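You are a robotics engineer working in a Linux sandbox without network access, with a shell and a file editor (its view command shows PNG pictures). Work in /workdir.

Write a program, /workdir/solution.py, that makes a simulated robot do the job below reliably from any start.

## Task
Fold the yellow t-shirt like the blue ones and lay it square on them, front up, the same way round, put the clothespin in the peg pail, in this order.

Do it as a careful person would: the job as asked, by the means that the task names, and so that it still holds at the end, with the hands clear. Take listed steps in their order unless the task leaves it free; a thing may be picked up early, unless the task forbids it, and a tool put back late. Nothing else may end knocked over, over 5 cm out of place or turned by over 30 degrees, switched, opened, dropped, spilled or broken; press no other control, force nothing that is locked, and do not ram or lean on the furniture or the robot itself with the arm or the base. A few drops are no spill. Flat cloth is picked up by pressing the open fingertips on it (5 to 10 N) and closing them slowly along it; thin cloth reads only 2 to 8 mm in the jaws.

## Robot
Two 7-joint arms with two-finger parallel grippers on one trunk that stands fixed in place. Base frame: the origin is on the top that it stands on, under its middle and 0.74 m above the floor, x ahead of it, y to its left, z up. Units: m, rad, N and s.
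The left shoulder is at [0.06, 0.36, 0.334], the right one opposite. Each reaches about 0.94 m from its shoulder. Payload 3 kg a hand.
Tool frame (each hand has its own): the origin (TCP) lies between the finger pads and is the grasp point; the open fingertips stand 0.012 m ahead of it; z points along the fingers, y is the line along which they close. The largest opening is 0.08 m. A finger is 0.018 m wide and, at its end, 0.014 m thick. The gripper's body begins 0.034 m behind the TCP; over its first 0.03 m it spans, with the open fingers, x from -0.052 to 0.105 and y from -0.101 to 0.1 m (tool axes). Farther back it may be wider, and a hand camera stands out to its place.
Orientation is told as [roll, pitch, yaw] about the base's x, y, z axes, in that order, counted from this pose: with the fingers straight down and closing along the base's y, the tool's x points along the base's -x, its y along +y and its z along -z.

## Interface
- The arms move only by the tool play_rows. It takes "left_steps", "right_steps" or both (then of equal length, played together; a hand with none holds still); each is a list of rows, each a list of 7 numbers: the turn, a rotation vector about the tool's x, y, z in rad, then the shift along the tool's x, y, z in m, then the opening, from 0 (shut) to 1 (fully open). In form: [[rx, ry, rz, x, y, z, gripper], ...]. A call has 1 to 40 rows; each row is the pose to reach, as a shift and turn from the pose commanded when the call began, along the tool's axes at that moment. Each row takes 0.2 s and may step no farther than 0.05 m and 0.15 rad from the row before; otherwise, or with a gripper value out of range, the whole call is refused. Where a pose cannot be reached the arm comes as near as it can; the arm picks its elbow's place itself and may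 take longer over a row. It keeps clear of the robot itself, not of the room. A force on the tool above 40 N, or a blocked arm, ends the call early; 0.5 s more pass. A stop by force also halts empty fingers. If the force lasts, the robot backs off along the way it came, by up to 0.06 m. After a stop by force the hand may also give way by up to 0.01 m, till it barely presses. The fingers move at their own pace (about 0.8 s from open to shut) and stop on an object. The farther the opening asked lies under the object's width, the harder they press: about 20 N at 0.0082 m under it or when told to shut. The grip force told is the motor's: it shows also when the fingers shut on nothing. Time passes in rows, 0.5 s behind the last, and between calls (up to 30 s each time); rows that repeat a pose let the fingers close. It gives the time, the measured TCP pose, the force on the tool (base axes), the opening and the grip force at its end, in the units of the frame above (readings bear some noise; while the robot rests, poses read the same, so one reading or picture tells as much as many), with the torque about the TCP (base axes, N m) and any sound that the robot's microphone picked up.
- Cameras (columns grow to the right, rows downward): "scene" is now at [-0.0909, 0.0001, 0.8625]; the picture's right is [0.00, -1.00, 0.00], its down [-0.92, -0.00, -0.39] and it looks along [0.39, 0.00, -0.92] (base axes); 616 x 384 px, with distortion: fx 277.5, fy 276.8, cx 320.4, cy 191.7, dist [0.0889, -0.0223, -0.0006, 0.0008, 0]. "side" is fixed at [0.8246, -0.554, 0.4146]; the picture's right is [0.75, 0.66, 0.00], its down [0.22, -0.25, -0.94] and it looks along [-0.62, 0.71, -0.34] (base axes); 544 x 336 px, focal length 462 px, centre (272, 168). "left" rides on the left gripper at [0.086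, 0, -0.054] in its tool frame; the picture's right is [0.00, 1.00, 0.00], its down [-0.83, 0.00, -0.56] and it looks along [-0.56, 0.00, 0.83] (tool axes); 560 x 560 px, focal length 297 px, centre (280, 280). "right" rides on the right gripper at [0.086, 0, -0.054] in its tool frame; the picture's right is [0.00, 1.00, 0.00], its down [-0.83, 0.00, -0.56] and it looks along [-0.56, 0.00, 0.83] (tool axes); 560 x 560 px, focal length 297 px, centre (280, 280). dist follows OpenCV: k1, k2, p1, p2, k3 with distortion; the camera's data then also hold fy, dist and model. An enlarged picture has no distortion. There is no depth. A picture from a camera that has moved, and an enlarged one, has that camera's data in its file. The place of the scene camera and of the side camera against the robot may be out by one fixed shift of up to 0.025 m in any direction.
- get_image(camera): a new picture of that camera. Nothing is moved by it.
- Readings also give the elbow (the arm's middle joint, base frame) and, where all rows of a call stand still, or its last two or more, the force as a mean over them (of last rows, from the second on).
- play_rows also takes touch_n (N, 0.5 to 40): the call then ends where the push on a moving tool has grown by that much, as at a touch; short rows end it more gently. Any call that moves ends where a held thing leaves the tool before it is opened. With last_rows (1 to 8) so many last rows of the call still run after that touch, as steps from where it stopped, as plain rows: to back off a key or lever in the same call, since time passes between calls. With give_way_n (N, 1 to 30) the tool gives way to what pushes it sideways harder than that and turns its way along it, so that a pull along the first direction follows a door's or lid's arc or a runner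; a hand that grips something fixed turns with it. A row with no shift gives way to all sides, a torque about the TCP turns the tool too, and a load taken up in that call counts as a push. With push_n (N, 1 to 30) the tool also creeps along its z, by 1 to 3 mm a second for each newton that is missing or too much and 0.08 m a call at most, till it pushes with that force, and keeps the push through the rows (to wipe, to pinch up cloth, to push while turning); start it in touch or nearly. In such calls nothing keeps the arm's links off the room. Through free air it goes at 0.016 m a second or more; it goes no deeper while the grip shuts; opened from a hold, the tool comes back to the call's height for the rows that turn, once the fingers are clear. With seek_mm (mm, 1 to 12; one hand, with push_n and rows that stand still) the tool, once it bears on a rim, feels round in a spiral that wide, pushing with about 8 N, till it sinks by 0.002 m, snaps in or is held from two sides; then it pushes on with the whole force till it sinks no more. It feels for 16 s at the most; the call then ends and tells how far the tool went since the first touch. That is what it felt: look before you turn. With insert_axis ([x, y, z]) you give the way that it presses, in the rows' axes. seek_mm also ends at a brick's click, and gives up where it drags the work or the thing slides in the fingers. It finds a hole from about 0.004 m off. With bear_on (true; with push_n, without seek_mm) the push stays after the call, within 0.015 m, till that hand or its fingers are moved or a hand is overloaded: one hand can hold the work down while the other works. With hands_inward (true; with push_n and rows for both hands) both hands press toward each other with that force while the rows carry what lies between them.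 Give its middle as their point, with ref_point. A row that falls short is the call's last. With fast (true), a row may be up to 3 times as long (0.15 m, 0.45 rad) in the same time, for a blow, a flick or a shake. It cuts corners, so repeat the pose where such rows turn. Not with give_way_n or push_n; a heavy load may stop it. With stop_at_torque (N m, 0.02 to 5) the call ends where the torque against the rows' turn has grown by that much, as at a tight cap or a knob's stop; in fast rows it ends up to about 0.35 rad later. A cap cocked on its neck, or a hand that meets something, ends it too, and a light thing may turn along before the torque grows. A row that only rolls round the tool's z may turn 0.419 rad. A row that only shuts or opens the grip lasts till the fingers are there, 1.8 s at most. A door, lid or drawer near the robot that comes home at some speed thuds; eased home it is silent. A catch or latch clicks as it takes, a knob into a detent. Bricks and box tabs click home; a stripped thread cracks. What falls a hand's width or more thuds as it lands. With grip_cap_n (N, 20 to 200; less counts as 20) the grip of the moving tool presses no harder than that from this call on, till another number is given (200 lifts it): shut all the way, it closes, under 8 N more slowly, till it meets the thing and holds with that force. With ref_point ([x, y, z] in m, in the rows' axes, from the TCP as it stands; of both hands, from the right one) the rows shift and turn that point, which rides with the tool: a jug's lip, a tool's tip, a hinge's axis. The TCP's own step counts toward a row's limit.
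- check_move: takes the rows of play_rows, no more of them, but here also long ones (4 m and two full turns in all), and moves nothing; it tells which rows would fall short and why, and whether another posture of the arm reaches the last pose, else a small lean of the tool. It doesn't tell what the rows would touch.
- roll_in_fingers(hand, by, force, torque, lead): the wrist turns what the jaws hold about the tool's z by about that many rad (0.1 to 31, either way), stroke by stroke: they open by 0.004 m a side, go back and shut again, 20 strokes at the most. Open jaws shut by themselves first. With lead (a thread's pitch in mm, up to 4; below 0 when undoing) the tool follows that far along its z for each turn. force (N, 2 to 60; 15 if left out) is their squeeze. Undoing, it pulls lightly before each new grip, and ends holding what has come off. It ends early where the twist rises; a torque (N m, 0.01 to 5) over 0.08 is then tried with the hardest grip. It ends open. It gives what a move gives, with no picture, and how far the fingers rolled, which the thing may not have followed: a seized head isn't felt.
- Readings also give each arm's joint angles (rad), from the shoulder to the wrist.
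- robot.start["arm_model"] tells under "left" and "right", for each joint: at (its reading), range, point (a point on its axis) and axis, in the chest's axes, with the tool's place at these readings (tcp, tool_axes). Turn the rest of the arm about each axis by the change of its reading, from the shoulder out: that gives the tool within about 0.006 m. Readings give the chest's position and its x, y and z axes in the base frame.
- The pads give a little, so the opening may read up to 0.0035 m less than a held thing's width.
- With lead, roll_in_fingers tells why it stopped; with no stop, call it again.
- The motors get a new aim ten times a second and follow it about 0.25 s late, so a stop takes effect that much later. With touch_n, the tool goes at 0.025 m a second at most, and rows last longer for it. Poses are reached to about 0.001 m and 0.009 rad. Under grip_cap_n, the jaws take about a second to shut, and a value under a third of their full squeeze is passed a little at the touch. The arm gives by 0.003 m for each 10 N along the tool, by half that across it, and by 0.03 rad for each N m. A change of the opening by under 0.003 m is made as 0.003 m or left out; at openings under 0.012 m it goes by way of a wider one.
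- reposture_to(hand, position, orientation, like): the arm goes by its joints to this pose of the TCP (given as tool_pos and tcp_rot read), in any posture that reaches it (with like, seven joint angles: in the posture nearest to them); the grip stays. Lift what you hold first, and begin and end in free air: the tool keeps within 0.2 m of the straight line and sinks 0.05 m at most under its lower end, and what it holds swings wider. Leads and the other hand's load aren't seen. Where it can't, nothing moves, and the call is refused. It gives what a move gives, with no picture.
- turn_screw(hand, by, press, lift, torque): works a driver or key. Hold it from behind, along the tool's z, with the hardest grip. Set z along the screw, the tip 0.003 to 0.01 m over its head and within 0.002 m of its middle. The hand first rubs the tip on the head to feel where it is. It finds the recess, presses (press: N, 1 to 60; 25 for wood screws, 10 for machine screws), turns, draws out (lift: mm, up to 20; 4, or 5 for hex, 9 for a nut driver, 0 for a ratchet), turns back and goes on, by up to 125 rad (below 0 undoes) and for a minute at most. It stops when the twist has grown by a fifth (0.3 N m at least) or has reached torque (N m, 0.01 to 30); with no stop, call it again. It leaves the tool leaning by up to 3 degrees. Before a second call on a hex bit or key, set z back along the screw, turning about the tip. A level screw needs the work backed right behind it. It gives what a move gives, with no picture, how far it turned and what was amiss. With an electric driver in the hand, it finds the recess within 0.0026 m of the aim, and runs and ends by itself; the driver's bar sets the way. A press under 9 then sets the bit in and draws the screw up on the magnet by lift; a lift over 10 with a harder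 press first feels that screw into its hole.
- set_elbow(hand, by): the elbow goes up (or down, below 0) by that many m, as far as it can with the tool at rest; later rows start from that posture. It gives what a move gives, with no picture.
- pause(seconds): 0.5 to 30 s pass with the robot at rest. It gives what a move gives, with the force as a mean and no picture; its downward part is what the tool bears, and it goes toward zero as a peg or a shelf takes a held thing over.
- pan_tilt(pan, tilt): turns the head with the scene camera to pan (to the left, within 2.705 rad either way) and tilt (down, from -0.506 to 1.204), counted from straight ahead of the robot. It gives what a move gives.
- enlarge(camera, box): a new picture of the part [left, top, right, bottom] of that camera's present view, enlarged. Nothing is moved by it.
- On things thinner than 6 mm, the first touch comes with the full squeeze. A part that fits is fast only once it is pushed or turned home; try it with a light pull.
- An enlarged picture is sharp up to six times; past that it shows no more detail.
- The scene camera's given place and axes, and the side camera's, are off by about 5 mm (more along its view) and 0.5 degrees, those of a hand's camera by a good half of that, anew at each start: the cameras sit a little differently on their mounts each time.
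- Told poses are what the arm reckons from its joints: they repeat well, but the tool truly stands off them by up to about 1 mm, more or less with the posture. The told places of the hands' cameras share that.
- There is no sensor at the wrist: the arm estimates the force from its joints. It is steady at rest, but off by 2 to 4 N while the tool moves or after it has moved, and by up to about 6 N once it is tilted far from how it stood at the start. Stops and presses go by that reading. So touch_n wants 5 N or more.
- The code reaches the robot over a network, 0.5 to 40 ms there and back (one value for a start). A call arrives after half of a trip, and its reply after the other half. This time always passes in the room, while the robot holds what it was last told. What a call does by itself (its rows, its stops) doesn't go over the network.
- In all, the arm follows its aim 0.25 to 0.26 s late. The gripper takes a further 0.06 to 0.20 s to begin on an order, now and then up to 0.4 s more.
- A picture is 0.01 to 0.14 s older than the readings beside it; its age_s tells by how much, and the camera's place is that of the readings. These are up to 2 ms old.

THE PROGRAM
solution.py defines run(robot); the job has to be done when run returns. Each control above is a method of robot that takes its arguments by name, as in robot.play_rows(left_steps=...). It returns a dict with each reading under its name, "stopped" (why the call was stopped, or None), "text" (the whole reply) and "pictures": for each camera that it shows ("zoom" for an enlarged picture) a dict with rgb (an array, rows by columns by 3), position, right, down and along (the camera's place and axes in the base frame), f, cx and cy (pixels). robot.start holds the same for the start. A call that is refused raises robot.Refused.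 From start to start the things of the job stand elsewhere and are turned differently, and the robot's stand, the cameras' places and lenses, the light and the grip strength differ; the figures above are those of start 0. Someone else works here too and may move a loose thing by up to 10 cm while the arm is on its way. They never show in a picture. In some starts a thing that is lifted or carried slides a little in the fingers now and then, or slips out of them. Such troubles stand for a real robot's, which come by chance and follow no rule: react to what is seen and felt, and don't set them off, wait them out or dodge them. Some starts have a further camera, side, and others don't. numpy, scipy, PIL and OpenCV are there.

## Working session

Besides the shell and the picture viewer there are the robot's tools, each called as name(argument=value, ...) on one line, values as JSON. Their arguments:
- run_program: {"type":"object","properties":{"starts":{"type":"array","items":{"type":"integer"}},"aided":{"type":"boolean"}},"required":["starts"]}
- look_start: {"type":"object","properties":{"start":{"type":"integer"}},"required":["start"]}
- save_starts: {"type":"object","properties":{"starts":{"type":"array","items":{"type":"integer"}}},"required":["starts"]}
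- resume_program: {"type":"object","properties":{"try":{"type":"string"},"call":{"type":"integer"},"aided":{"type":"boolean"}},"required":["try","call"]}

Start 0 reads:
time: 0.0
left_tool_pos: [0.5043, 0.2885, 0.3189]
left_tcp_rot: [0.0, 0.0, 0.0]
left_contact_force: [0.0, 0.0, 0.0]
left_wrist_torque: [0.0, 0.0, 0.0]
left_opening: 0.08
left_grasp_force: 0.1
left_joint angles: [0.082, -0.278, 0.075, 2.409, 0.024, 1.011, 0.141]
left_elbow: [0.0521, 0.3541, 0.66]
right_tool_pos: [0.604, -0.1691, 0.3035]
right_tcp_rot: [0.0, 0.0, 0.002]
right_contact_force: [0.0, 0.0, 0.0]
right_wrist_torque: [0.0, 0.0, 0.0]
right_opening: 0.08
right_grasp_force: 0.1
right_joint angles: [0.258, 0.112, 0.082, 2.004, -0.01, 1.026, 0.344]
right_elbow: [0.171, -0.3241, 0.6389]
chest position: [-0.0001, -0.0001, 0.3341]
chest axes: [[1.0, -0.0002, 0.0], [0.0002, 1.0, 0.0], [0.0, 0.0, 1.0]]
head pan, tilt: [0.002, 1.173]
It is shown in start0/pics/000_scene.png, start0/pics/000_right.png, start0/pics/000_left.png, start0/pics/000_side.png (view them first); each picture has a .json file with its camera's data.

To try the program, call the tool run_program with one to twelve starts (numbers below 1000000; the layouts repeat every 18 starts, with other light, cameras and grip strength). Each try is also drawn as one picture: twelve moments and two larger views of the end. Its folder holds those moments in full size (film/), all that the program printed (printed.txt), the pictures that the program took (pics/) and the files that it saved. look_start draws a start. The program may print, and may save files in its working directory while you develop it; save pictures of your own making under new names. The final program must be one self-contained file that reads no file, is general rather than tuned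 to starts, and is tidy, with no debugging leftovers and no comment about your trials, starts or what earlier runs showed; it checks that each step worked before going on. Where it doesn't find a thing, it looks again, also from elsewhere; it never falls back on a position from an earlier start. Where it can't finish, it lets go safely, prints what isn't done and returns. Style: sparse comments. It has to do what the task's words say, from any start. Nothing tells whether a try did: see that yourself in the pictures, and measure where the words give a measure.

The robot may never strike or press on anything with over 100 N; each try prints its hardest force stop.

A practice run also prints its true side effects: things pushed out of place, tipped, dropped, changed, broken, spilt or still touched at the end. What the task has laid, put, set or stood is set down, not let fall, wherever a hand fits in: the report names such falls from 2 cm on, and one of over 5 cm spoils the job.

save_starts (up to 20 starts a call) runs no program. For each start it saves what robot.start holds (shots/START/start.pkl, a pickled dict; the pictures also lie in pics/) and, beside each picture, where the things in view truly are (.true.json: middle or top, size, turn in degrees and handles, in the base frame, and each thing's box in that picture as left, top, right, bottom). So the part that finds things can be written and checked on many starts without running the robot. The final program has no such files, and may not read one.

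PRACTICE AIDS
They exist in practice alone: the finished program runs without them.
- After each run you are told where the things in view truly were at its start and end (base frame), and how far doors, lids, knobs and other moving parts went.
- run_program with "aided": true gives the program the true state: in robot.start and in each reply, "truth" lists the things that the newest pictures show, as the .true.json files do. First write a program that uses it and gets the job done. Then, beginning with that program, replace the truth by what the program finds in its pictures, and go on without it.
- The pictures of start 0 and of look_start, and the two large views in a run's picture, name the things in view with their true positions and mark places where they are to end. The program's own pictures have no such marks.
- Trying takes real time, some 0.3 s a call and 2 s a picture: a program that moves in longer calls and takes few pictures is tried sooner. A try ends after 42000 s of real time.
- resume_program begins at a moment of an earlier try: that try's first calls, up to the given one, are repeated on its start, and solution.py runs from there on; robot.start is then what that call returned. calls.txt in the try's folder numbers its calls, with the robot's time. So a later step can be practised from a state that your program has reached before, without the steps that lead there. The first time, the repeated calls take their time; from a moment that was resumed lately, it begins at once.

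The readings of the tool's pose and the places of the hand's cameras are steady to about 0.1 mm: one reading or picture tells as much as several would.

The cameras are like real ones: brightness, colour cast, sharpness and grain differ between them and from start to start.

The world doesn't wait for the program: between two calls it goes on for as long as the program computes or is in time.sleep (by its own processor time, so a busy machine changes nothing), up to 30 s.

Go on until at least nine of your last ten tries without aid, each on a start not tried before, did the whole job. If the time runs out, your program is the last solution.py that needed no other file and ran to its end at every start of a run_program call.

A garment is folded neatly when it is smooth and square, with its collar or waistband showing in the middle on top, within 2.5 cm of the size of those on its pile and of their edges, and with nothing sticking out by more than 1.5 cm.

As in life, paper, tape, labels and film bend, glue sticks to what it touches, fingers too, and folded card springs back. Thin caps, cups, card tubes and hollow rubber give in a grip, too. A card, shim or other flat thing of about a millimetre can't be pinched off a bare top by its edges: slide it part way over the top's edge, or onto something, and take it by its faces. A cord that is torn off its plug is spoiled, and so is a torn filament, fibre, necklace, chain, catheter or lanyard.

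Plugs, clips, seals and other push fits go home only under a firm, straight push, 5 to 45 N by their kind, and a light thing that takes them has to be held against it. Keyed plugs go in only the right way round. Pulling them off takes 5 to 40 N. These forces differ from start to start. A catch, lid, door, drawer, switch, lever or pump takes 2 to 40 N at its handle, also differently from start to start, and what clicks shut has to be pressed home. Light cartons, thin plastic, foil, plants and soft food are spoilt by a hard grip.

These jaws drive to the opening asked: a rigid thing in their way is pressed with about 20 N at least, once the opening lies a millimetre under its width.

```bash
cd /workdir; ls -laR . | head -50; cat start0/pics/*.json; nproc; free -g; python3 -V
```

```text
.:
total 16
drwxr-xr-x  4 agent agent 4096 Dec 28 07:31 .
drwxr-xr-x 22 root  root  4096 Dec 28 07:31 ..
drwxr-xr-x  2 agent agent 4096 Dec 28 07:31 pics
drwxr-xr-x  3 agent agent 4096 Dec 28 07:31 start0

./pics:
total 8
drwxr-xr-x 2 agent agent 4096 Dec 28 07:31 .
drwxr-xr-x 4 agent agent 4096 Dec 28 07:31 ..

./start0:
total 12
drwxr-xr-x 3 agent agent 4096 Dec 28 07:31 .
drwxr-xr-x 4 agent agent 4096 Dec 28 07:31 ..
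drwxr-xr-x 2 agent agent 4096 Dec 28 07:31 pics

./start0/pics:
total 1436
drwxr-xr-x 2 agent agent   4096 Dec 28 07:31 .
drwxr-xr-x 3 agent agent   4096 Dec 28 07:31 ..
-rw-r--r-- 1 agent agent    194 Jan  1  1970 000_left.json
-rw-r--r-- 1 agent agent 420699 Jan  1  1970 000_left.png
-rw-r--r-- 1 agent agent    193 Jan  1  1970 000_right.json
-rw-r--r-- 1 agent agent 384329 Jan  1  1970 000_right.png
-rw-r--r-- 1 agent agent    274 Jan  1  1970 000_scene.json
-rw-r--r-- 1 agent agent 324713 Jan  1  1970 000_scene.png
-rw-r--r-- 1 agent agent    196 Jan  1  1970 000_side.json
-rw-r--r-- 1 agent agent 309438 Jan  1  1970 000_side.png
{"position": [0.4191, 0.2893, 0.374], "right": [0.0007, 1.0, 0.0009], "down": [0.8267, -0.0011, 0.5626], "along": [0.5626, 0.0003, -0.8267], "f": 296.9, "cx": 280.0, "cy": 280.0, "age_s": 0.044}{"position": [0.5183, -0.169, 0.3569], "right": [-0.0009, 1.0, 0.0007], "down": [0.8265, 0.0003, 0.563], "along": [0.563, 0.0011, -0.8265], "f": 296.9, "cx": 280.0, "cy": 280.0, "age_s": 0.033}{"position": [-0.0909, 0.0001, 0.8625], "right": [0.002, -1.0, 0.0], "down": [-0.9216, -0.0019, -0.3882], "along": [0.3882, 0.0008, -0.9216], "f": 277.5, "cx": 320.4, "cy": 191.7, "fy": 276.8, "dist": [0.0889, -0.0223, -0.0006, 0.0008, 0], "model": "radial", "age_s": 0.032}{"position": [0.8246, -0.554, 0.4146], "right": [0.7511, 0.6602, 0.0], "down": [0.2232, -0.2539, -0.9411], "along": [-0.6214, 0.7068, -0.338], "f": 461.6, "cx": 272.0, "cy": 168.0, "age_s": 0.113}2
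               total        used        free      shared  buff/cache   available
Mem:               3           0           3           0           0           3
Swap:              0           0           0
Python 3.13.15
```

View /workdir/start0/pics/000_scene.png

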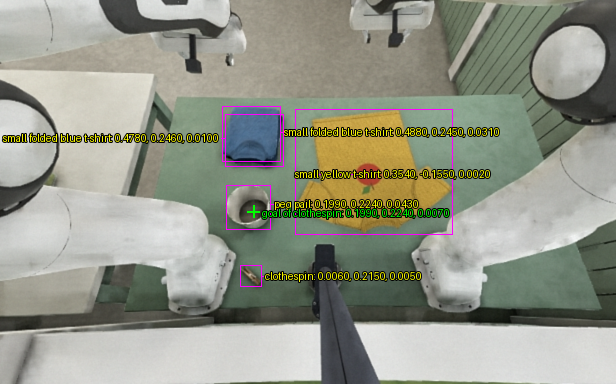

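View /workdir/start0/pics/000_right.png

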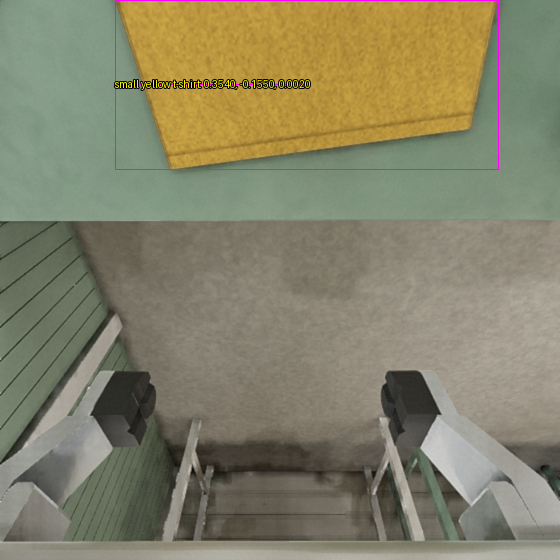

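View /workdir/start0/pics/000_left.png

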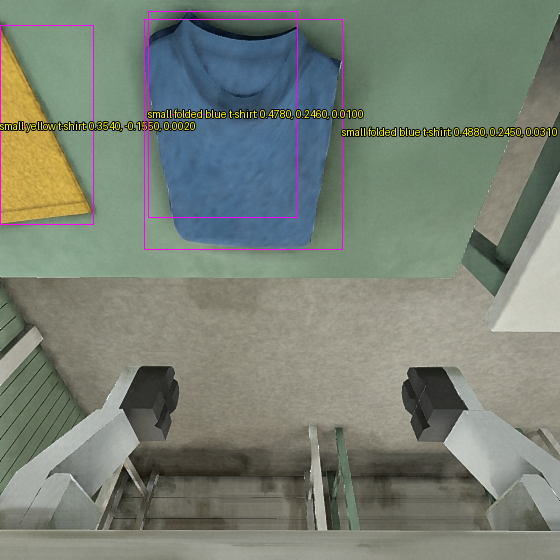

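View /workdir/start0/pics/000_side.png

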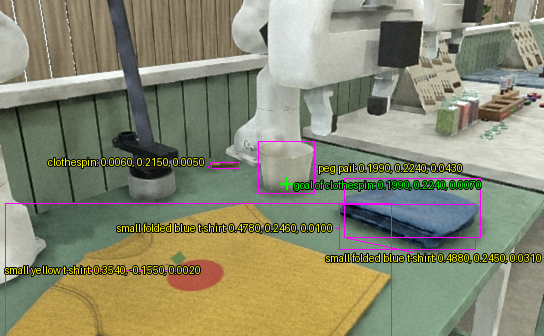

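save_starts(starts=[0,1,2,3,4,5,6,7,8,9,10,11,12,13,14,15,16,17])

```text
shots/0: start.pkl, pics/000_scene.true.json, pics/000_right.true.json, pics/000_left.true.json, pics/000_side.true.json
shots/1: start.pkl, pics/000_scene.true.json, pics/000_right.true.json, pics/000_left.true.json, pics/000_side.true.json
shots/2: start.pkl, pics/000_scene.true.json, pics/000_right.true.json, pics/000_left.true.json, pics/000_side.true.json
shots/3: start.pkl, pics/000_scene.true.json, pics/000_right.true.json, pics/000_left.true.json, pics/000_side.true.json
shots/4: start.pkl, pics/000_scene.true.json, pics/000_right.true.json, pics/000_left.true.json, pics/000_side.true.json
shots/5: start.pkl, pics/000_scene.true.json, pics/000_right.true.json, pics/000_left.true.json, pics/000_side.true.json
shots/6: start.pkl, pics/000_scene.true.json, pics/000_right.true.json, pics/000_left.true.json, pics/000_side.true.json
shots/7: start.pkl, pics/000_scene.true.json, pics/000_right.true.json, pics/000_left.true.json, pics/000_side.true.json
shots/8: start.pkl, pics/000_scene.true.json, pics/000_right.true.json, pics/000_left.true.json, pics/000_side.true.json
shots/9: start.pkl, pics/000_scene.true.json, pics/000_right.true.json, pics/000_left.true.json, pics/000_side.true.json
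shots/10: start.pkl, pics/000_scene.true.json, pics/000_right.true.json, pics/000_left.true.json, pics/000_side.true.json
shots/11: start.pkl, pics/000_scene.true.json, pics/000_right.true.json, pics/000_left.true.json, pics/000_side.true.json
shots/12: start.pkl, pics/000_scene.true.json, pics/000_right.true.json, pics/000_left.true.json, pics/000_side.true.json
shots/13: start.pkl, pics/000_scene.true.json, pics/000_right.true.json, pics/000_left.true.json, pics/000_side.true.json
shots/14: start.pkl, pics/000_scene.true.json, pics/000_right.true.json, pics/000_left.true.json, pics/000_side.true.json
shots/15: start.pkl, pics/000_scene.true.json, pics/000_right.true.json, pics/000_left.true.json, pics/000_side.true.json
shots/16: start.pkl, pics/000_scene.true.json, pics/000_right.true.json, pics/000_left.true.json, pics/000_side.true.json
shots/17: start.pkl, pics/000_scene.true.json, pics/000_right.true.json, pics/000_left.true.json, pics/000_side.true.json
```

```bash
cd /workdir; cat shots/0/pics/000_scene.true.json; echo; python3 -c "
import pickle,json
s=pickle.load(open('shots/0/start.pkl','rb'))
for k,v in s.items():
    if k=='pictures':
        for c,p in v.items(): print(c,{a:(b if a!='rgb' else b.shape) for a,b in p.items()})
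    else: print(k,repr(v))
from PIL import Image
for j in range(2):
  W=Image.new('RGB',(616*3,384*3))
  for i in range(9):
    W.paste(Image.open(f'shots/{j*9+i}/pics/000_scene.png'),(616*(i%3),384*(i//3)))
  W.save(f'pics/all{j}.png')
"; pip list 2>/dev/null
```

```text
{"time_s": 0.0, "things": [{"name": "small yellow t-shirt", "centre": [0.354, -0.155, 0.002], "corners": [[0.604, -0.291, 0.002], [0.563, 0.039, 0.002], [0.209, 0.081, 0.003], [0.272, -0.42, 0.003]], "top_z": 0.008, "own_corners": [[0.604, -0.291, 0.002], [0.563, 0.039, 0.002], [0.209, 0.081, 0.003], [0.272, -0.42, 0.003]], "lies_open": 1.0, "neck": [0.153, -0.18, 0.002], "box": [295, 109, 452, 234]}, {"name": "clothespin", "centre": [0.006, 0.215, 0.005], "size": [0.072, 0.012, 0.01], "yaw": -131.0, "tilt": 0, "foot_top_z": [0.0, 0.01], "box": [240, 265, 261, 286]}, {"name": "peg pail", "centre": [0.199, 0.224, 0.043], "size": [0.124, 0.118, 0.085], "yaw": 154.0, "tilt": 0, "foot_top_z": [0.0, 0.085], "box": [226, 185, 270, 229]}, {"name": "small folded blue t-shirt", "centre": [0.488, 0.245, 0.031], "size": [0.189, 0.229, 0.021], "yaw": 86.0, "tilt": 0, "foot_top_z": [0.021, 0.042], "box": [222, 106, 280, 161]}, {"name": "small folded blue t-shirt", "centre": [0.478, 0.246, 0.01], "size": [0.189, 0.229, 0.021], "yaw": 83.0, "tilt": 0, "foot_top_z": [-0.002, 0.022], "box": [225, 114, 283, 166]}]}
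stopped None
text 'time: 0.0\nleft_tool_pos: [0.5043, 0.2885, 0.3189]\nleft_tcp_rot: [0.0, 0.0, 0.0]\nleft_contact_force: [0.0, 0.0, 0.0]\nleft_wrist_torque: [0.0, 0.0, 0.0]\nleft_opening: 0.08\nleft_grasp_force: 0.1\nleft_joint angles: [0.082, -0.278, 0.075, 2.409, 0.024, 1.011, 0.141]\nleft_elbow: [0.0521, 0.3541, 0.66]\nright_tool_pos: [0.604, -0.1691, 0.3035]\nright_tcp_rot: [0.0, 0.0, 0.002]\nright_contact_force: [0.0, 0.0, 0.0]\nright_wrist_torque: [0.0, 0.0, 0.0]\nright_opening: 0.08\nright_grasp_force: 0.1\nright_joint angles: [0.258, 0.112, 0.082, 2.004, -0.01, 1.026, 0.344]\nright_elbow: [0.171, -0.3241, 0.6389]\nchest position: [-0.0001, -0.0001, 0.3341]\nchest axes: [[1.0, -0.0002, 0.0], [0.0002, 1.0, 0.0], [0.0, 0.0, 1.0]]\nhead pan, tilt: [0.002, 1.173]'
time 0.0
left_tool_pos [0.5043, 0.2885, 0.3189]
left_tcp_rot [0.0, 0.0, 0.0]
left_contact_force [0.0, 0.0, 0.0]
left_wrist_torque [0.0, 0.0, 0.0]
left_opening 0.08
left_grasp_force 0.1
left_joint angles [0.082, -0.278, 0.075, 2.409, 0.024, 1.011, 0.141]
left_elbow [0.0521, 0.3541, 0.66]
right_tool_pos [0.604, -0.1691, 0.3035]
right_tcp_rot [0.0, 0.0, 0.002]
right_contact_force [0.0, 0.0, 0.0]
right_wrist_torque [0.0, 0.0, 0.0]
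right_opening 0.08
right_grasp_force 0.1
right_joint angles [0.258, 0.112, 0.082, 2.004, -0.01, 1.026, 0.344]
right_elbow [0.171, -0.3241, 0.6389]
chest position [-0.0001, -0.0001, 0.3341]
chest axes [[1.0, -0.0002, 0.0], [0.0002, 1.0, 0.0], [0.0, 0.0, 1.0]]
head pan, tilt [0.002, 1.173]
scene {'position': array([-9.090e-02,  1.000e-04,  8.625e-01]), 'right': array([ 0.002, -1.   ,  0.   ]), 'down': array([-0.9216, -0.0019, -0.3882]), 'along': array([ 3.882e-01,  8.000e-04, -9.216e-01]), 'f': 277.5, 'cx': 320.4, 'cy': 191.7, 'fy': 276.8, 'dist': array([ 0.0889, -0.0223, -0.0006,  0.0008,  0.    ]), 'model': 'radial', 'age_s': 0.032, 'rgb': (384, 616, 3)}
right {'position': array([ 0.5183, -0.169 ,  0.3569]), 'right': array([-9.e-04,  1.e+00,  7.e-04]), 'down': array([8.265e-01, 3.000e-04, 5.630e-01]), 'along': array([ 0.563 ,  0.0011, -0.8265]), 'f': 296.9, 'cx': 280.0, 'cy': 280.0, 'age_s': 0.033, 'rgb': (560, 560, 3)}
left {'position': array([0.4191, 0.2893, 0.374 ]), 'right': array([7.e-04, 1.e+00, 9.e-04]), 'down': array([ 0.8267, -0.0011,  0.5626]), 'along': array([ 5.626e-01,  3.000e-04, -8.267e-01]), 'f': 296.9, 'cx': 280.0, 'cy': 280.0, 'age_s': 0.044, 'rgb': (560, 560, 3)}
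side {'position': array([ 0.8246, -0.554 ,  0.4146]), 'right': array([0.7511, 0.6602, 0.    ]), 'down': array([ 0.2232, -0.2539, -0.9411]), 'along': array([-0.6214,  0.7068, -0.338 ]), 'f': 461.6, 'cx': 272.0, 'cy': 168.0, 'age_s': 0.113, 'rgb': (336, 544, 3)}
arm_model {'left': {'at': [0.08116, -0.27698, 0.07487, 2.40786, 0.02356, 1.01037, 0.14067], 'range': [[-2.86234, 2.86234], [-1.72788, 1.72788], [-2.86234, 2.86234], [0.10472, 3.03687], [-2.86234, 2.86234], [-0.57596, 3.12414], [-3.64774, 2.07694]], 'point': [[0.06, 0.36, 0.0], [0.06, 0.36, 0.0], [-0.0261, 0.367, 0.304], [0.0523, 0.3544, 0.3265], [0.4174, 0.3008, 0.1921], [0.4174, 0.3008, 0.1921], [0.5045, 0.2885, 0.0851]], 'axis': [[0.0, 0.0, -1.0], [0.0811, 0.9967, 0.0], [0.2725, -0.0222, -0.9619], [0.1526, 0.9881, 0.0205], [-0.8385, 0.1185, 0.5318], [0.1402, 0.9901, 0.0005], [0.0003, -0.0005, 1.0]], 'slides': [False, False, False, False, False, False, False], 'tcp': [0.5045, 0.2886, -0.0149], 'tool_axes': [[-1.0, 0.0, 0.0003], [0.0, 1.0, 0.0005], [-0.0003, 0.0005, -1.0]]}, 'right': {'at': [0.25866, 0.1124, 0.08116, 2.00294, -0.01082, 1.02625, 0.34348], 'range': [[-2.86234, 2.86234], [-1.72788, 1.72788], [-2.86234, 2.86234], [0.10472, 3.03687], [-2.86234, 2.86234], [-0.57596, 3.12414], [-3.64774, 2.07694]], 'point': [[0.06, -0.36, 0.0], [0.06, -0.36, 0.0], [0.0943, -0.3509, 0.314], [0.1715, -0.3236, 0.3048], [0.5212, -0.1989, 0.1766], [0.5212, -0.1989, 0.1766], [0.6041, -0.1692, 0.0697]], 'axis': [[0.0, 0.0, 1.0], [-0.2558, 0.9667, 0.0], [0.1084, 0.0287, 0.9937], [-0.3328, 0.943, 0.0091], [0.8053, 0.2892, -0.5176], [-0.3381, 0.9411, -0.0002], [0.0006, 0.0, -1.0]], 'slides': [False, False, False, False, False, False, False], 'tcp': [0.6042, -0.1692, -0.0303], 'tool_axes': [[-1.0, -0.0014, -0.0006], [-0.0014, 1.0, 0.0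], [0.0006, 0.0, -1.0]]}}
```

View /workdir/pics/all0.png

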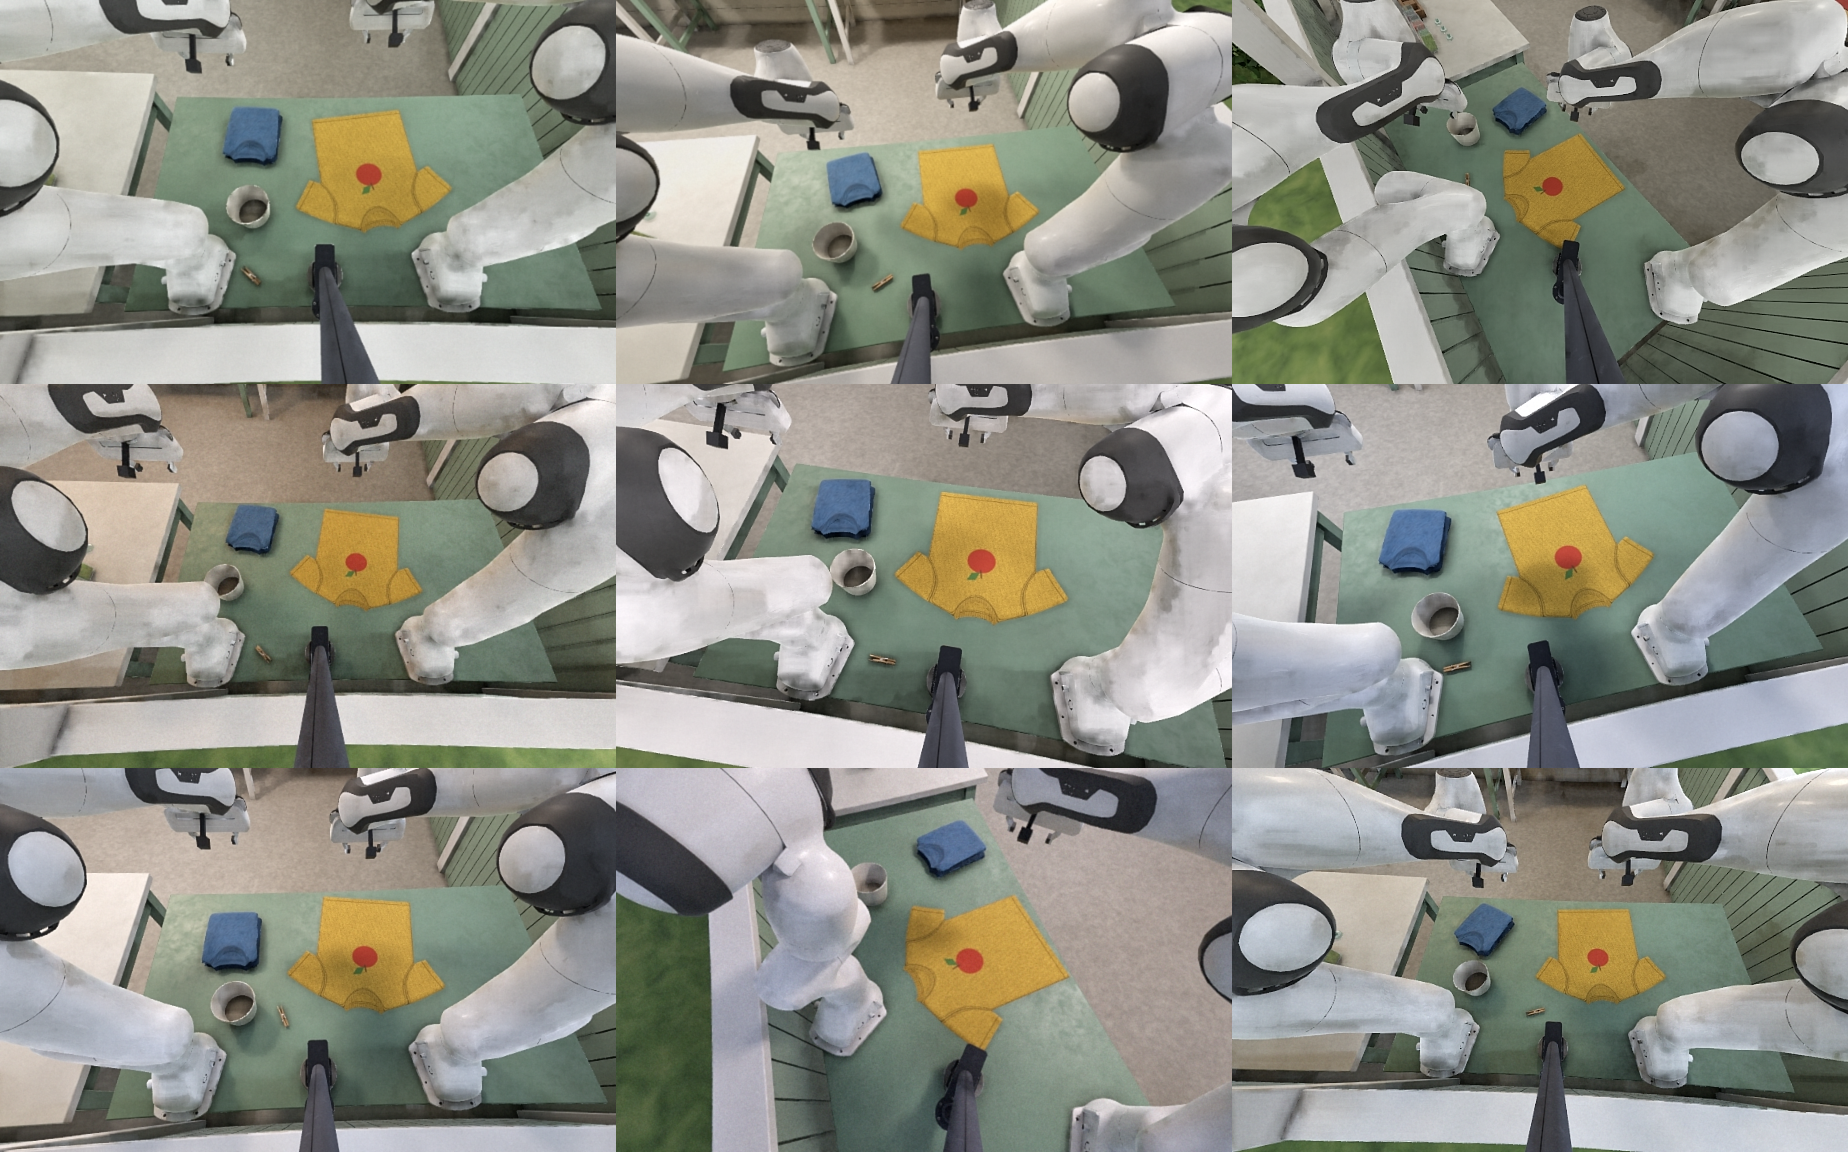

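View /workdir/pics/all1.png

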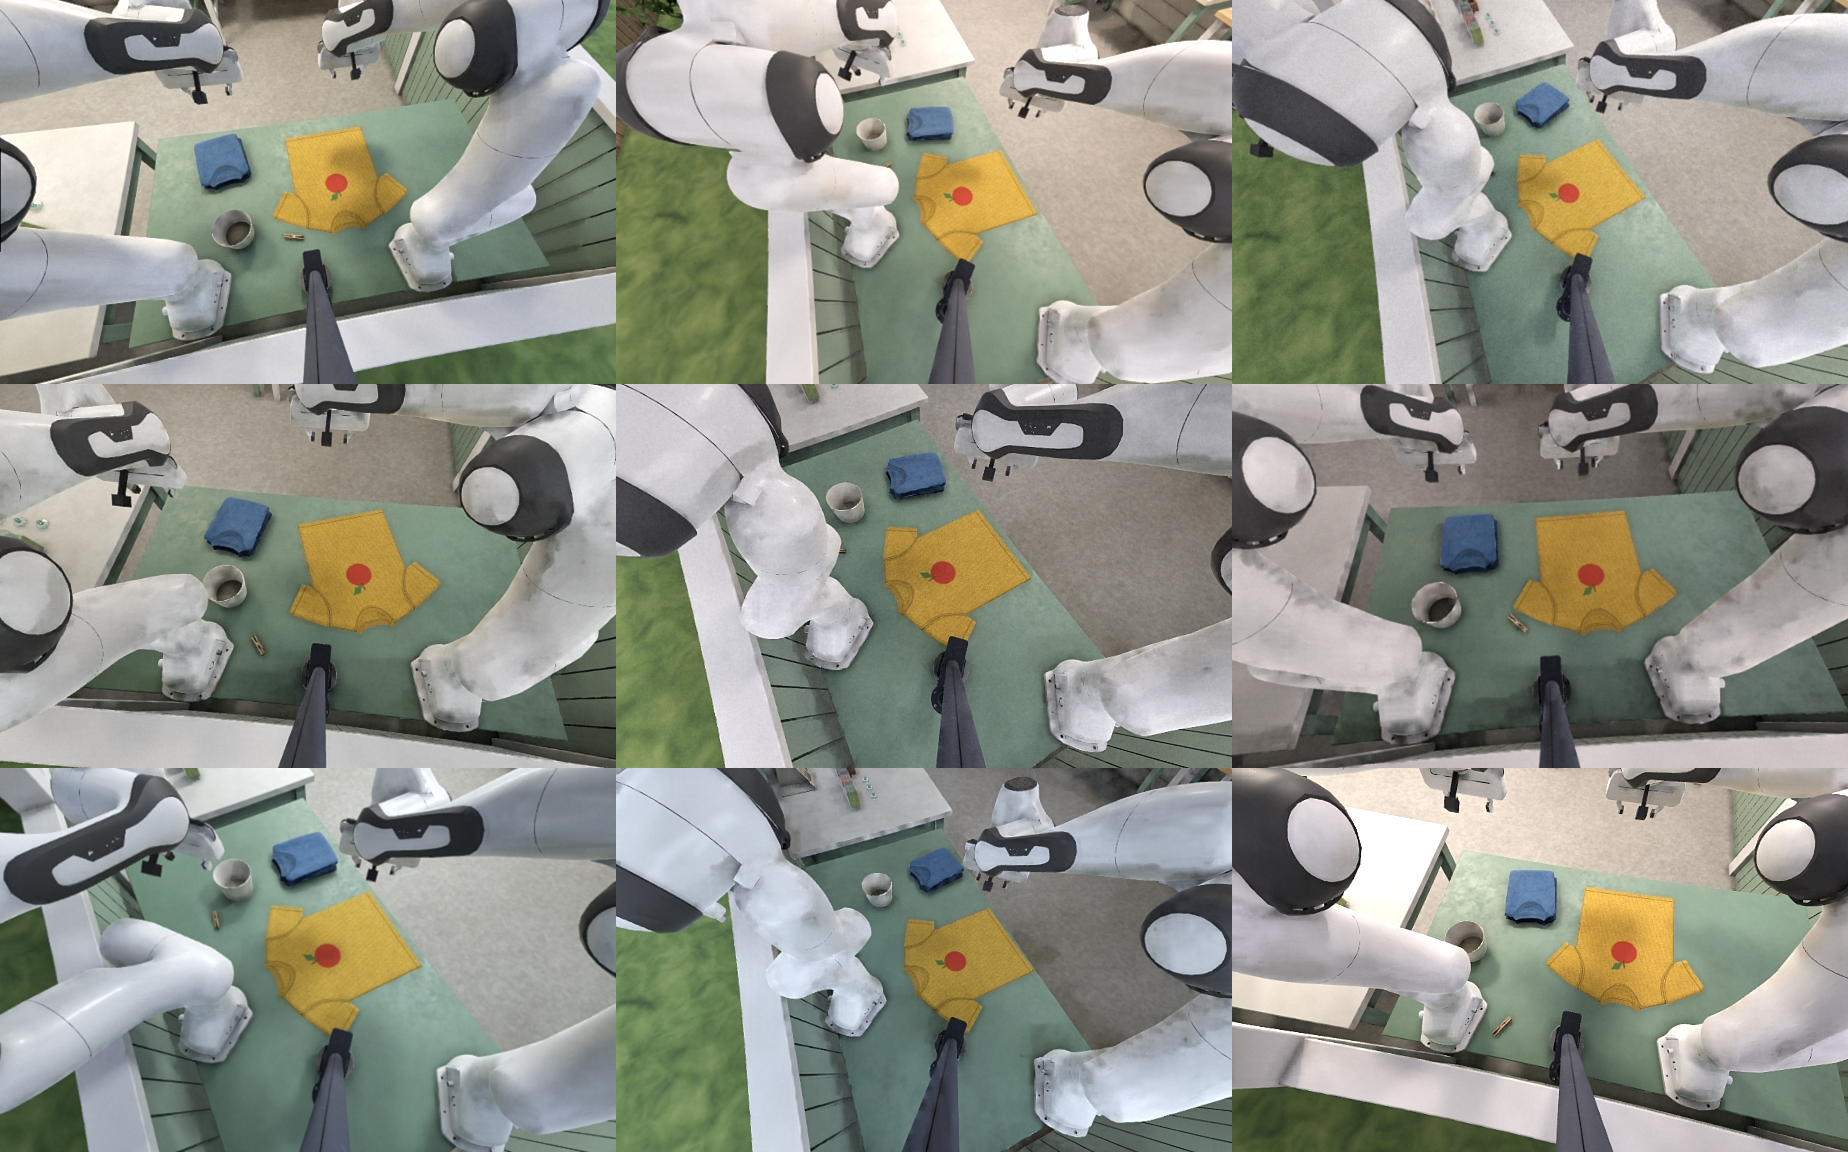

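```bash
cd /workdir; python3 -c "
import json,glob,pickle,numpy as np
for i in range(18):
    th={}
    for f in sorted(glob.glob(f'shots/{i}/pics/*.true.json')):
        for t in json.load(open(f))['things']:
            th[(t['name'],tuple(t['centre']))]=t
    s=pickle.load(open(f'shots/{i}/start.pkl','rb'))
    print('==',i,list(s['pictures']),s['left_tool_pos'],s['right_tool_pos'],s['head pan, tilt'],s['pictures']['scene']['position'],s['pictures']['scene']['f'],s['pictures']['scene']['rgb'].shape, s['chest position'], s['arm_model']['left']['point'][0])
    for k,t in sorted(th.items()):
        if 'corners' in t:
            c=np.array(t['own_corners']);
            print('  ',t['name'],t['centre'],c[:,:2].tolist(),t['neck'],'hem',np.linalg.norm(c[0]-c[1]).round(3),'sl',np.linalg.norm(c[2]-c[3]).round(3),'len',np.linalg.norm((c[0]+c[1])/2-t['neck']).round(3), 'dir',np.degrees(np.arctan2(*(((c[0]+c[1])/2-t['neck'])[1::-1]))).round(0))
        else: print('  ',t['name'],t['centre'],t['size'],t['yaw'],t['foot_top_z'])
"
```

```text
== 0 ['scene', 'right', 'left', 'side'] [0.5043, 0.2885, 0.3189] [0.604, -0.1691, 0.3035] [0.002, 1.173] [-9.090e-02  1.000e-04  8.625e-01] 277.5 (384, 616, 3) [-0.0001, -0.0001, 0.3341] [0.06, 0.36, 0.0]
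   clothespin [0.006, 0.215, 0.005] [0.072, 0.012, 0.01] -131.0 [0.0, 0.01]
   peg pail [0.199, 0.224, 0.043] [0.124, 0.118, 0.085] 154.0 [0.0, 0.085]
   small folded blue t-shirt [0.478, 0.246, 0.01] [0.189, 0.229, 0.021] 83.0 [-0.002, 0.022]
   small folded blue t-shirt [0.488, 0.245, 0.031] [0.189, 0.229, 0.021] 86.0 [0.021, 0.042]
   small yellow t-shirt [0.354, -0.155, 0.002] [[0.604, -0.291], [0.563, 0.039], [0.209, 0.081], [0.272, -0.42]] [0.153, -0.18, 0.002] hem 0.333 sl 0.505 len 0.434 dir 7.0
== 1 ['scene', 'right', 'left', 'side'] [0.5067, 0.2543, 0.2423] [0.5848, -0.2078, 0.2637] [-0.127, 1.07] [-0.0817 -0.01    0.8701] 249.5 (384, 616, 3) [0.0, 0.0001, 0.3341] [0.06, 0.36, 0.0]
   clothespin [0.085, 0.127, 0.005] [0.072, 0.012, 0.01] -64.0 [0.0, 0.01]
   peg pail [0.218, 0.263, 0.043] [0.124, 0.118, 0.085] -6.0 [0.0, 0.085]
   small folded blue t-shirt [0.475, 0.219, 0.01] [0.189, 0.229, 0.021] 99.0 [-0.002, 0.022]
   small folded blue t-shirt [0.485, 0.231, 0.031] [0.189, 0.229, 0.021] 102.0 [0.021, 0.042]
   small yellow t-shirt [0.376, -0.198, 0.002] [[0.607, -0.365], [0.608, -0.032], [0.262, 0.055], [0.261, -0.45]] [0.173, -0.197, 0.002] hem 0.333 sl 0.505 len 0.435 dir -0.0
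== 2 ['scene', 'right', 'left', 'side'] [0.3295, 0.4585, 0.328] [0.4816, 0.0591, 0.2654] [0.185, 1.157] [-0.0907  0.013   0.8635] 229.0 (384, 616, 3) [0.0001, 0.0, 0.3341] [0.06, 0.36, 0.0]
   clothespin [0.26, 0.461, 0.005] [0.072, 0.012, 0.01] 21.0 [0.0, 0.01]
   peg pail [0.48, 0.533, 0.043] [0.124, 0.118, 0.085] 44.0 [0.0, 0.085]
   small folded blue t-shirt [0.643, 0.337, 0.01] [0.189, 0.229, 0.021] 56.0 [-0.002, 0.022]
   small folded blue t-shirt [0.659, 0.339, 0.031] [0.189, 0.229, 0.021] 59.0 [0.021, 0.042]
   small yellow t-shirt [0.318, 0.097, 0.002] [[0.352, -0.187], [0.597, 0.038], [0.427, 0.351], [0.055, 0.011]] [0.181, 0.246, 0.002] hem 0.333 sl 0.504 len 0.435 dir -48.0
== 3 ['scene', 'right', 'left', 'side'] [0.4915, 0.4715, 0.3423] [0.5757, -0.115, 0.273] [-0.009, 1.138] [-8.760e-02 -6.000e-04  8.649e-01] 234.8 (384, 616, 3) [0.0, -0.0, 0.334] [0.06, 0.36, 0.0]
   clothespin [0.002, 0.194, 0.005] [0.072, 0.012, 0.01] 46.0 [0.0, 0.01]
   peg pail [0.248, 0.344, 0.043] [0.124, 0.118, 0.085] 65.0 [0.0, 0.085]
   small folded blue t-shirt [0.505, 0.284, 0.01] [0.189, 0.229, 0.021] 79.0 [-0.002, 0.022]
   small folded blue t-shirt [0.515, 0.28, 0.031] [0.189, 0.229, 0.021] 81.0 [0.021, 0.042]
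   small yellow t-shirt [0.374, -0.154, 0.002] [[0.576, -0.355], [0.629, -0.027], [0.301, 0.113], [0.22, -0.385]] [0.174, -0.122, 0.002] hem 0.332 sl 0.505 len 0.434 dir -9.0
== 4 ['scene', 'right', 'left', 'side'] [0.4316, 0.5148, 0.3367] [0.6314, 0.0434, 0.2375] [0.159, 1.133] [-0.0881  0.0116  0.8652] 308.6 (384, 616, 3) [-0.0001, 0.0, 0.3339] [0.06, 0.36, 0.0]
   clothespin [0.031, 0.178, 0.005] [0.072, 0.012, 0.01] -93.0 [0.0, 0.01]
   peg pail [0.252, 0.304, 0.043] [0.124, 0.118, 0.085] 170.0 [0.0, 0.085]
   small folded blue t-shirt [0.482, 0.405, 0.01] [0.189, 0.229, 0.021] 96.0 [-0.002, 0.022]
   small folded blue t-shirt [0.493, 0.416, 0.031] [0.189, 0.229, 0.021] 99.0 [0.021, 0.042]
   small yellow t-shirt [0.395, -0.056, 0.002] [[0.628, -0.221], [0.625, 0.112], [0.279, 0.195], [0.282, -0.309]] [0.192, -0.057, 0.002] hem 0.333 sl 0.504 len 0.435 dir 0.0
== 5 ['scene', 'right', 'left', 'side'] [0.5707, 0.4015, 0.289] [0.5071, -0.0837, 0.2329] [-0.211, 1.148] [-0.0901 -0.015   0.8642] 301.8 (384, 616, 3) [-0.0001, -0.0001, 0.3341] [0.06, 0.36, 0.0]
   clothespin [0.077, 0.225, 0.005] [0.072, 0.012, 0.01] 90.0 [0.0, 0.01]
   peg pail [0.209, 0.248, 0.043] [0.124, 0.118, 0.085] -83.0 [0.0, 0.085]
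   small folded blue t-shirt [0.487, 0.315, 0.01] [0.189, 0.229, 0.021] 74.0 [-0.002, 0.022]
   small folded blue t-shirt [0.496, 0.315, 0.031] [0.189, 0.229, 0.021] 76.0 [0.021, 0.042]
   small yellow t-shirt [0.36, -0.145, 0.002] [[0.613, -0.277], [0.566, 0.053], [0.211, 0.089], [0.282, -0.411]] [0.159, -0.173, 0.002] hem 0.333 sl 0.505 len 0.435 dir 8.0
== 6 ['scene', 'right', 'left', 'side'] [0.6005, 0.2642, 0.3021] [0.5951, -0.1531, 0.2678] [-0.033, 1.105] [-0.0844 -0.0024  0.8674] 277.2 (384, 616, 3) [0.0001, -0.0001, 0.3339] [0.06, 0.36, 0.0]
   clothespin [0.171, 0.106, 0.005] [0.072, 0.012, 0.01] -157.0 [0.0, 0.01]
   peg pail [0.197, 0.24, 0.043] [0.124, 0.118, 0.085] 158.0 [0.0, 0.085]
   small folded blue t-shirt [0.435, 0.283, 0.01] [0.189, 0.229, 0.021] 88.0 [-0.002, 0.022]
   small folded blue t-shirt [0.445, 0.286, 0.031] [0.189, 0.229, 0.021] 90.0 [0.021, 0.042]
   small yellow t-shirt [0.39, -0.174, 0.002] [[0.599, -0.368], [0.64, -0.038], [0.307, 0.09], [0.245, -0.41]] [0.189, -0.149, 0.002] hem 0.333 sl 0.504 len 0.434 dir -7.0
== 7 ['scene', 'right', 'left', 'side'] [0.0682, 0.7799, 0.3354] [0.551, 0.097, 0.318] [0.463, 1.126] [-0.0941  0.0328  0.8658] 304.6 (384, 616, 3) [0.0001, -0.0001, 0.3341] [0.06, 0.36, 0.0]
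   clothespin [0.219, 0.595, 0.005] [0.072, 0.012, 0.01] 127.0 [0.0, 0.01]
   peg pail [0.41, 0.525, 0.043] [0.124, 0.118, 0.085] -109.0 [0.0, 0.085]
   small folded blue t-shirt [0.687, 0.368, 0.01] [0.189, 0.229, 0.021] 54.0 [-0.002, 0.022]
   small folded blue t-shirt [0.703, 0.369, 0.031] [0.189, 0.229, 0.021] 57.0 [0.021, 0.042]
   small yellow t-shirt [0.339, 0.109, 0.002] [[0.408, -0.168], [0.623, 0.086], [0.414, 0.375], [0.089, -0.01]] [0.184, 0.24, 0.002] hem 0.333 sl 0.504 len 0.435 dir -40.0
== 8 ['scene', 'right', 'left', 'side'] [0.4954, 0.2288, 0.299] [0.4929, -0.1843, 0.3267] [0.04, 1.107] [-0.0846  0.003   0.8672] 227.3 (384, 616, 3) [0.0002, 0.0, 0.3339] [0.06, 0.36, 0.0]
   clothespin [0.126, 0.07, 0.005] [0.072, 0.012, 0.01] -74.0 [0.0, 0.01]
   peg pail [0.231, 0.306, 0.043] [0.124, 0.118, 0.085] -82.0 [0.0, 0.085]
   small folded blue t-shirt [0.471, 0.313, 0.01] [0.189, 0.229, 0.021] 59.0 [-0.002, 0.022]
   small folded blue t-shirt [0.48, 0.317, 0.031] [0.189, 0.229, 0.021] 62.0 [0.021, 0.042]
   small yellow t-shirt [0.385, -0.174, 0.002] [[0.623, -0.331], [0.609, 0.002], [0.26, 0.073], [0.281, -0.431]] [0.182, -0.183, 0.002] hem 0.333 sl 0.504 len 0.434 dir 2.0
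== 9 ['scene', 'right', 'left', 'side'] [0.5221, 0.2071, 0.3268] [0.6468, -0.2254, 0.2354] [-0.182, 1.127] [-0.0878 -0.0133  0.8656] 242.7 (384, 616, 3) [-0.0001, 0.0001, 0.3342] [0.06, 0.36, 0.0]
   clothespin [0.152, 0.052, 0.005] [0.072, 0.012, 0.01] 74.0 [0.0, 0.01]
   peg pail [0.195, 0.238, 0.043] [0.124, 0.118, 0.085] -44.0 [0.0, 0.085]
   small folded blue t-shirt [0.491, 0.278, 0.01] [0.189, 0.229, 0.021] 98.0 [-0.002, 0.022]
   small folded blue t-shirt [0.502, 0.29, 0.031] [0.189, 0.229, 0.021] 100.0 [0.021, 0.042]
   small yellow t-shirt [0.354, -0.138, 0.002] [[0.59, -0.299], [0.581, 0.034], [0.233, 0.111], [0.246, -0.393]] [0.151, -0.143, 0.002] hem 0.333 sl 0.504 len 0.435 dir 1.0
== 10 ['scene', 'right', 'left', 'side'] [0.4269, 0.5342, 0.342] [0.5903, 0.0322, 0.2748] [0.469, 1.105] [-0.0926  0.0341  0.8673] 228.5 (384, 616, 3) [-0.0, -0.0002, 0.334] [0.06, 0.36, 0.0]
   clothespin [0.298, 0.483, 0.005] [0.072, 0.012, 0.01] -27.0 [0.0, 0.01]
   peg pail [0.406, 0.596, 0.043] [0.124, 0.118, 0.085] 78.0 [0.0, 0.085]
   small folded blue t-shirt [0.598, 0.42, 0.01] [0.189, 0.229, 0.021] 28.0 [-0.002, 0.022]
   small folded blue t-shirt [0.605, 0.413, 0.031] [0.189, 0.229, 0.021] 30.0 [0.021, 0.042]
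   small yellow t-shirt [0.339, 0.105, 0.002] [[0.385, -0.177], [0.621, 0.058], [0.437, 0.364], [0.08, 0.008]] [0.196, 0.248, 0.002] hem 0.333 sl 0.504 len 0.435 dir -45.0
== 11 ['scene', 'right', 'left', 'side'] [0.0686, 0.7796, 0.3118] [0.5048, 0.0967, 0.298] [0.374, 1.114] [-0.0904  0.0273  0.8666] 235.8 (384, 616, 3) [0.0, 0.0001, 0.3339] [0.06, 0.36, 0.0]
   clothespin [0.28, 0.48, 0.005] [0.072, 0.012, 0.01] 73.0 [0.0, 0.01]
   peg pail [0.493, 0.562, 0.043] [0.124, 0.118, 0.085] 46.0 [0.0, 0.085]
   small folded blue t-shirt [0.683, 0.401, 0.031] [0.189, 0.229, 0.021] 67.0 [0.021, 0.042]
   small yellow t-shirt [0.317, 0.119, 0.002] [[0.393, -0.156], [0.602, 0.103], [0.387, 0.387], [0.07, -0.006]] [0.16, 0.246, 0.002] hem 0.333 sl 0.505 len 0.434 dir -39.0
== 12 ['scene', 'right', 'left', 'side'] [0.3851, 0.463, 0.2925] [0.5921, 0.0311, 0.3277] [0.103, 1.122] [-0.0865  0.0076  0.866 ] 273.3 (384, 616, 3) [0.0001, -0.0001, 0.334] [0.06, 0.36, 0.0]
   clothespin [0.074, 0.193, 0.005] [0.072, 0.012, 0.01] -140.0 [0.0, 0.01]
   peg pail [0.232, 0.315, 0.043] [0.124, 0.118, 0.085] 10.0 [0.0, 0.085]
   small folded blue t-shirt [0.48, 0.346, 0.01] [0.189, 0.229, 0.021] 76.0 [-0.002, 0.022]
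   small folded blue t-shirt [0.49, 0.344, 0.031] [0.189, 0.229, 0.021] 79.0 [0.021, 0.042]
   small yellow t-shirt [0.36, -0.099, 0.002] [[0.632, -0.183], [0.527, 0.133], [0.178, 0.105], [0.33, -0.374]] [0.168, -0.162, 0.002] hem 0.333 sl 0.503 len 0.434 dir 18.0
== 13 ['scene', 'right', 'left', 'side'] [0.0681, 0.7798, 0.3343] [0.4842, 0.0334, 0.3144] [0.274, 1.147] [-0.0911  0.0194  0.8643] 270.1 (384, 616, 3) [-0.0001, 0.0001, 0.334] [0.06, 0.36, 0.0]
   clothespin [0.273, 0.488, 0.005] [0.072, 0.012, 0.01] 107.0 [0.0, 0.01]
   peg pail [0.449, 0.504, 0.043] [0.124, 0.118, 0.085] 93.0 [0.0, 0.085]
   small folded blue t-shirt [0.674, 0.318, 0.031] [0.189, 0.229, 0.021] 29.0 [0.021, 0.042]
   small yellow t-shirt [0.312, 0.089, 0.002] [[0.358, -0.192], [0.594, 0.043], [0.41, 0.349], [0.053, -0.008]] [0.169, 0.233, 0.002] hem 0.333 sl 0.505 len 0.435 dir -45.0
== 14 ['scene', 'right', 'left', 'side'] [0.5896, 0.2713, 0.2406] [0.5617, -0.1054, 0.2721] [-0.063, 1.093] [-0.0835 -0.0049  0.8683] 290.3 (384, 616, 3) [-0.0, 0.0002, 0.3339] [0.06, 0.36, 0.0]
   clothespin [0.197, 0.093, 0.005] [0.072, 0.012, 0.01] -135.0 [0.0, 0.01]
   peg pail [0.249, 0.316, 0.043] [0.124, 0.118, 0.085] -100.0 [0.0, 0.085]
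   small folded blue t-shirt [0.477, 0.246, 0.01] [0.189, 0.229, 0.021] 90.0 [-0.002, 0.022]
   small folded blue t-shirt [0.488, 0.251, 0.031] [0.189, 0.229, 0.021] 93.0 [0.021, 0.042]
   small yellow t-shirt [0.366, -0.149, 0.002] [[0.604, -0.307], [0.591, 0.026], [0.242, 0.098], [0.261, -0.406]] [0.163, -0.157, 0.002] hem 0.333 sl 0.504 len 0.435 dir 2.0
== 15 ['scene', 'right', 'left', 'side'] [0.3089, 0.452, 0.3235] [0.4839, 0.0288, 0.2515] [0.284, 1.136] [-0.0902  0.0204  0.865 ] 291.4 (384, 616, 3) [0.0001, 0.0001, 0.3339] [0.06, 0.36, 0.0]
   clothespin [0.335, 0.507, 0.005] [0.072, 0.012, 0.01] 33.0 [0.0, 0.01]
   peg pail [0.478, 0.486, 0.043] [0.124, 0.118, 0.085] 132.0 [0.0, 0.085]
   small folded blue t-shirt [0.664, 0.308, 0.01] [0.189, 0.229, 0.021] 38.0 [-0.002, 0.022]
   small folded blue t-shirt [0.67, 0.3, 0.031] [0.189, 0.229, 0.021] 40.0 [0.021, 0.042]
   small yellow t-shirt [0.326, 0.093, 0.002] [[0.36, -0.19], [0.605, 0.035], [0.435, 0.348], [0.063, 0.007]] [0.189, 0.243, 0.002] hem 0.333 sl 0.505 len 0.435 dir -48.0
== 16 ['scene', 'right', 'left', 'side'] [0.0685, 0.7798, 0.2629] [0.5128, 0.051, 0.2452] [0.374, 1.131] [-0.0919  0.0267  0.8654] 237.5 (384, 616, 3) [-0.0001, -0.0, 0.334] [0.06, 0.36, 0.0]
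   clothespin [0.202, 0.533, 0.005] [0.072, 0.012, 0.01] -102.0 [0.0, 0.01]
   peg pail [0.479, 0.499, 0.043] [0.124, 0.118, 0.085] 33.0 [0.0, 0.085]
   small folded blue t-shirt [0.692, 0.328, 0.01] [0.189, 0.229, 0.021] 51.0 [-0.002, 0.022]
   small folded blue t-shirt [0.707, 0.327, 0.031] [0.189, 0.229, 0.021] 53.0 [0.021, 0.042]
   small yellow t-shirt [0.318, 0.074, 0.002] [[0.374, -0.206], [0.601, 0.037], [0.406, 0.336], [0.062, -0.033]] [0.17, 0.212, 0.002] hem 0.333 sl 0.504 len 0.434 dir -43.0
== 17 ['scene', 'right', 'left', 'side'] [0.5221, 0.3645, 0.3371] [0.6655, -0.0791, 0.2734] [0.195, 1.169] [-0.092   0.0134  0.8627] 267.4 (384, 616, 3) [-0.0, 0.0001, 0.3341] [0.06, 0.36, 0.0]
   clothespin [0.01, 0.203, 0.005] [0.072, 0.012, 0.01] -32.0 [0.0, 0.01]
   peg pail [0.247, 0.377, 0.043] [0.124, 0.118, 0.085] 103.0 [0.0, 0.085]
   small folded blue t-shirt [0.48, 0.209, 0.01] [0.189, 0.229, 0.021] 97.0 [-0.002, 0.022]
   small folded blue t-shirt [0.491, 0.221, 0.031] [0.189, 0.229, 0.021] 100.0 [0.021, 0.042]
   small yellow t-shirt [0.356, -0.142, 0.002] [[0.591, -0.303], [0.583, 0.03], [0.235, 0.107], [0.247, -0.397]] [0.153, -0.147, 0.002] hem 0.333 sl 0.504 len 0.434 dir 1.0
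```

look_start(start=7)

```text
time: 0.0
left_tool_pos: [0.0682, 0.7799, 0.3354]
left_tcp_rot: [0.002, 0.0, 0.0]
left_contact_force: [0.0, 0.0, 0.0]
left_wrist_torque: [0.0, 0.0, 0.0]
left_opening: 0.0799
left_grasp_force: 0.0
left_joint angles: [-1.511, -0.389, -0.037, 2.47, -0.016, 1.059, -1.538]
left_elbow: [0.0538, 0.3161, 0.658]
right_tool_pos: [0.551, 0.097, 0.318]
right_tcp_rot: [0.0, 0.0, 0.0]
right_contact_force: [0.0, 0.0, 0.0]
right_wrist_torque: [0.0, 0.0, 0.0]
right_opening: 0.0799
right_grasp_force: 0.0
right_joint angles: [0.677, 0.391, 0.087, 1.571, -0.035, 1.182, 0.771]
right_elbow: [0.2089, -0.231, 0.595]
chest position: [0.0001, -0.0001, 0.3341]
chest axes: [[1.0, 0.0002, 0.0], [-0.0002, 1.0, 0.0], [0.0, 0.0, 1.0]]
head pan, tilt: [0.463, 1.126]
pictures: runs/002_start7/pics/000_scene.png, runs/002_start7/pics/000_right.png, runs/002_start7/pics/000_left.png, runs/002_start7/pics/000_side.png
```

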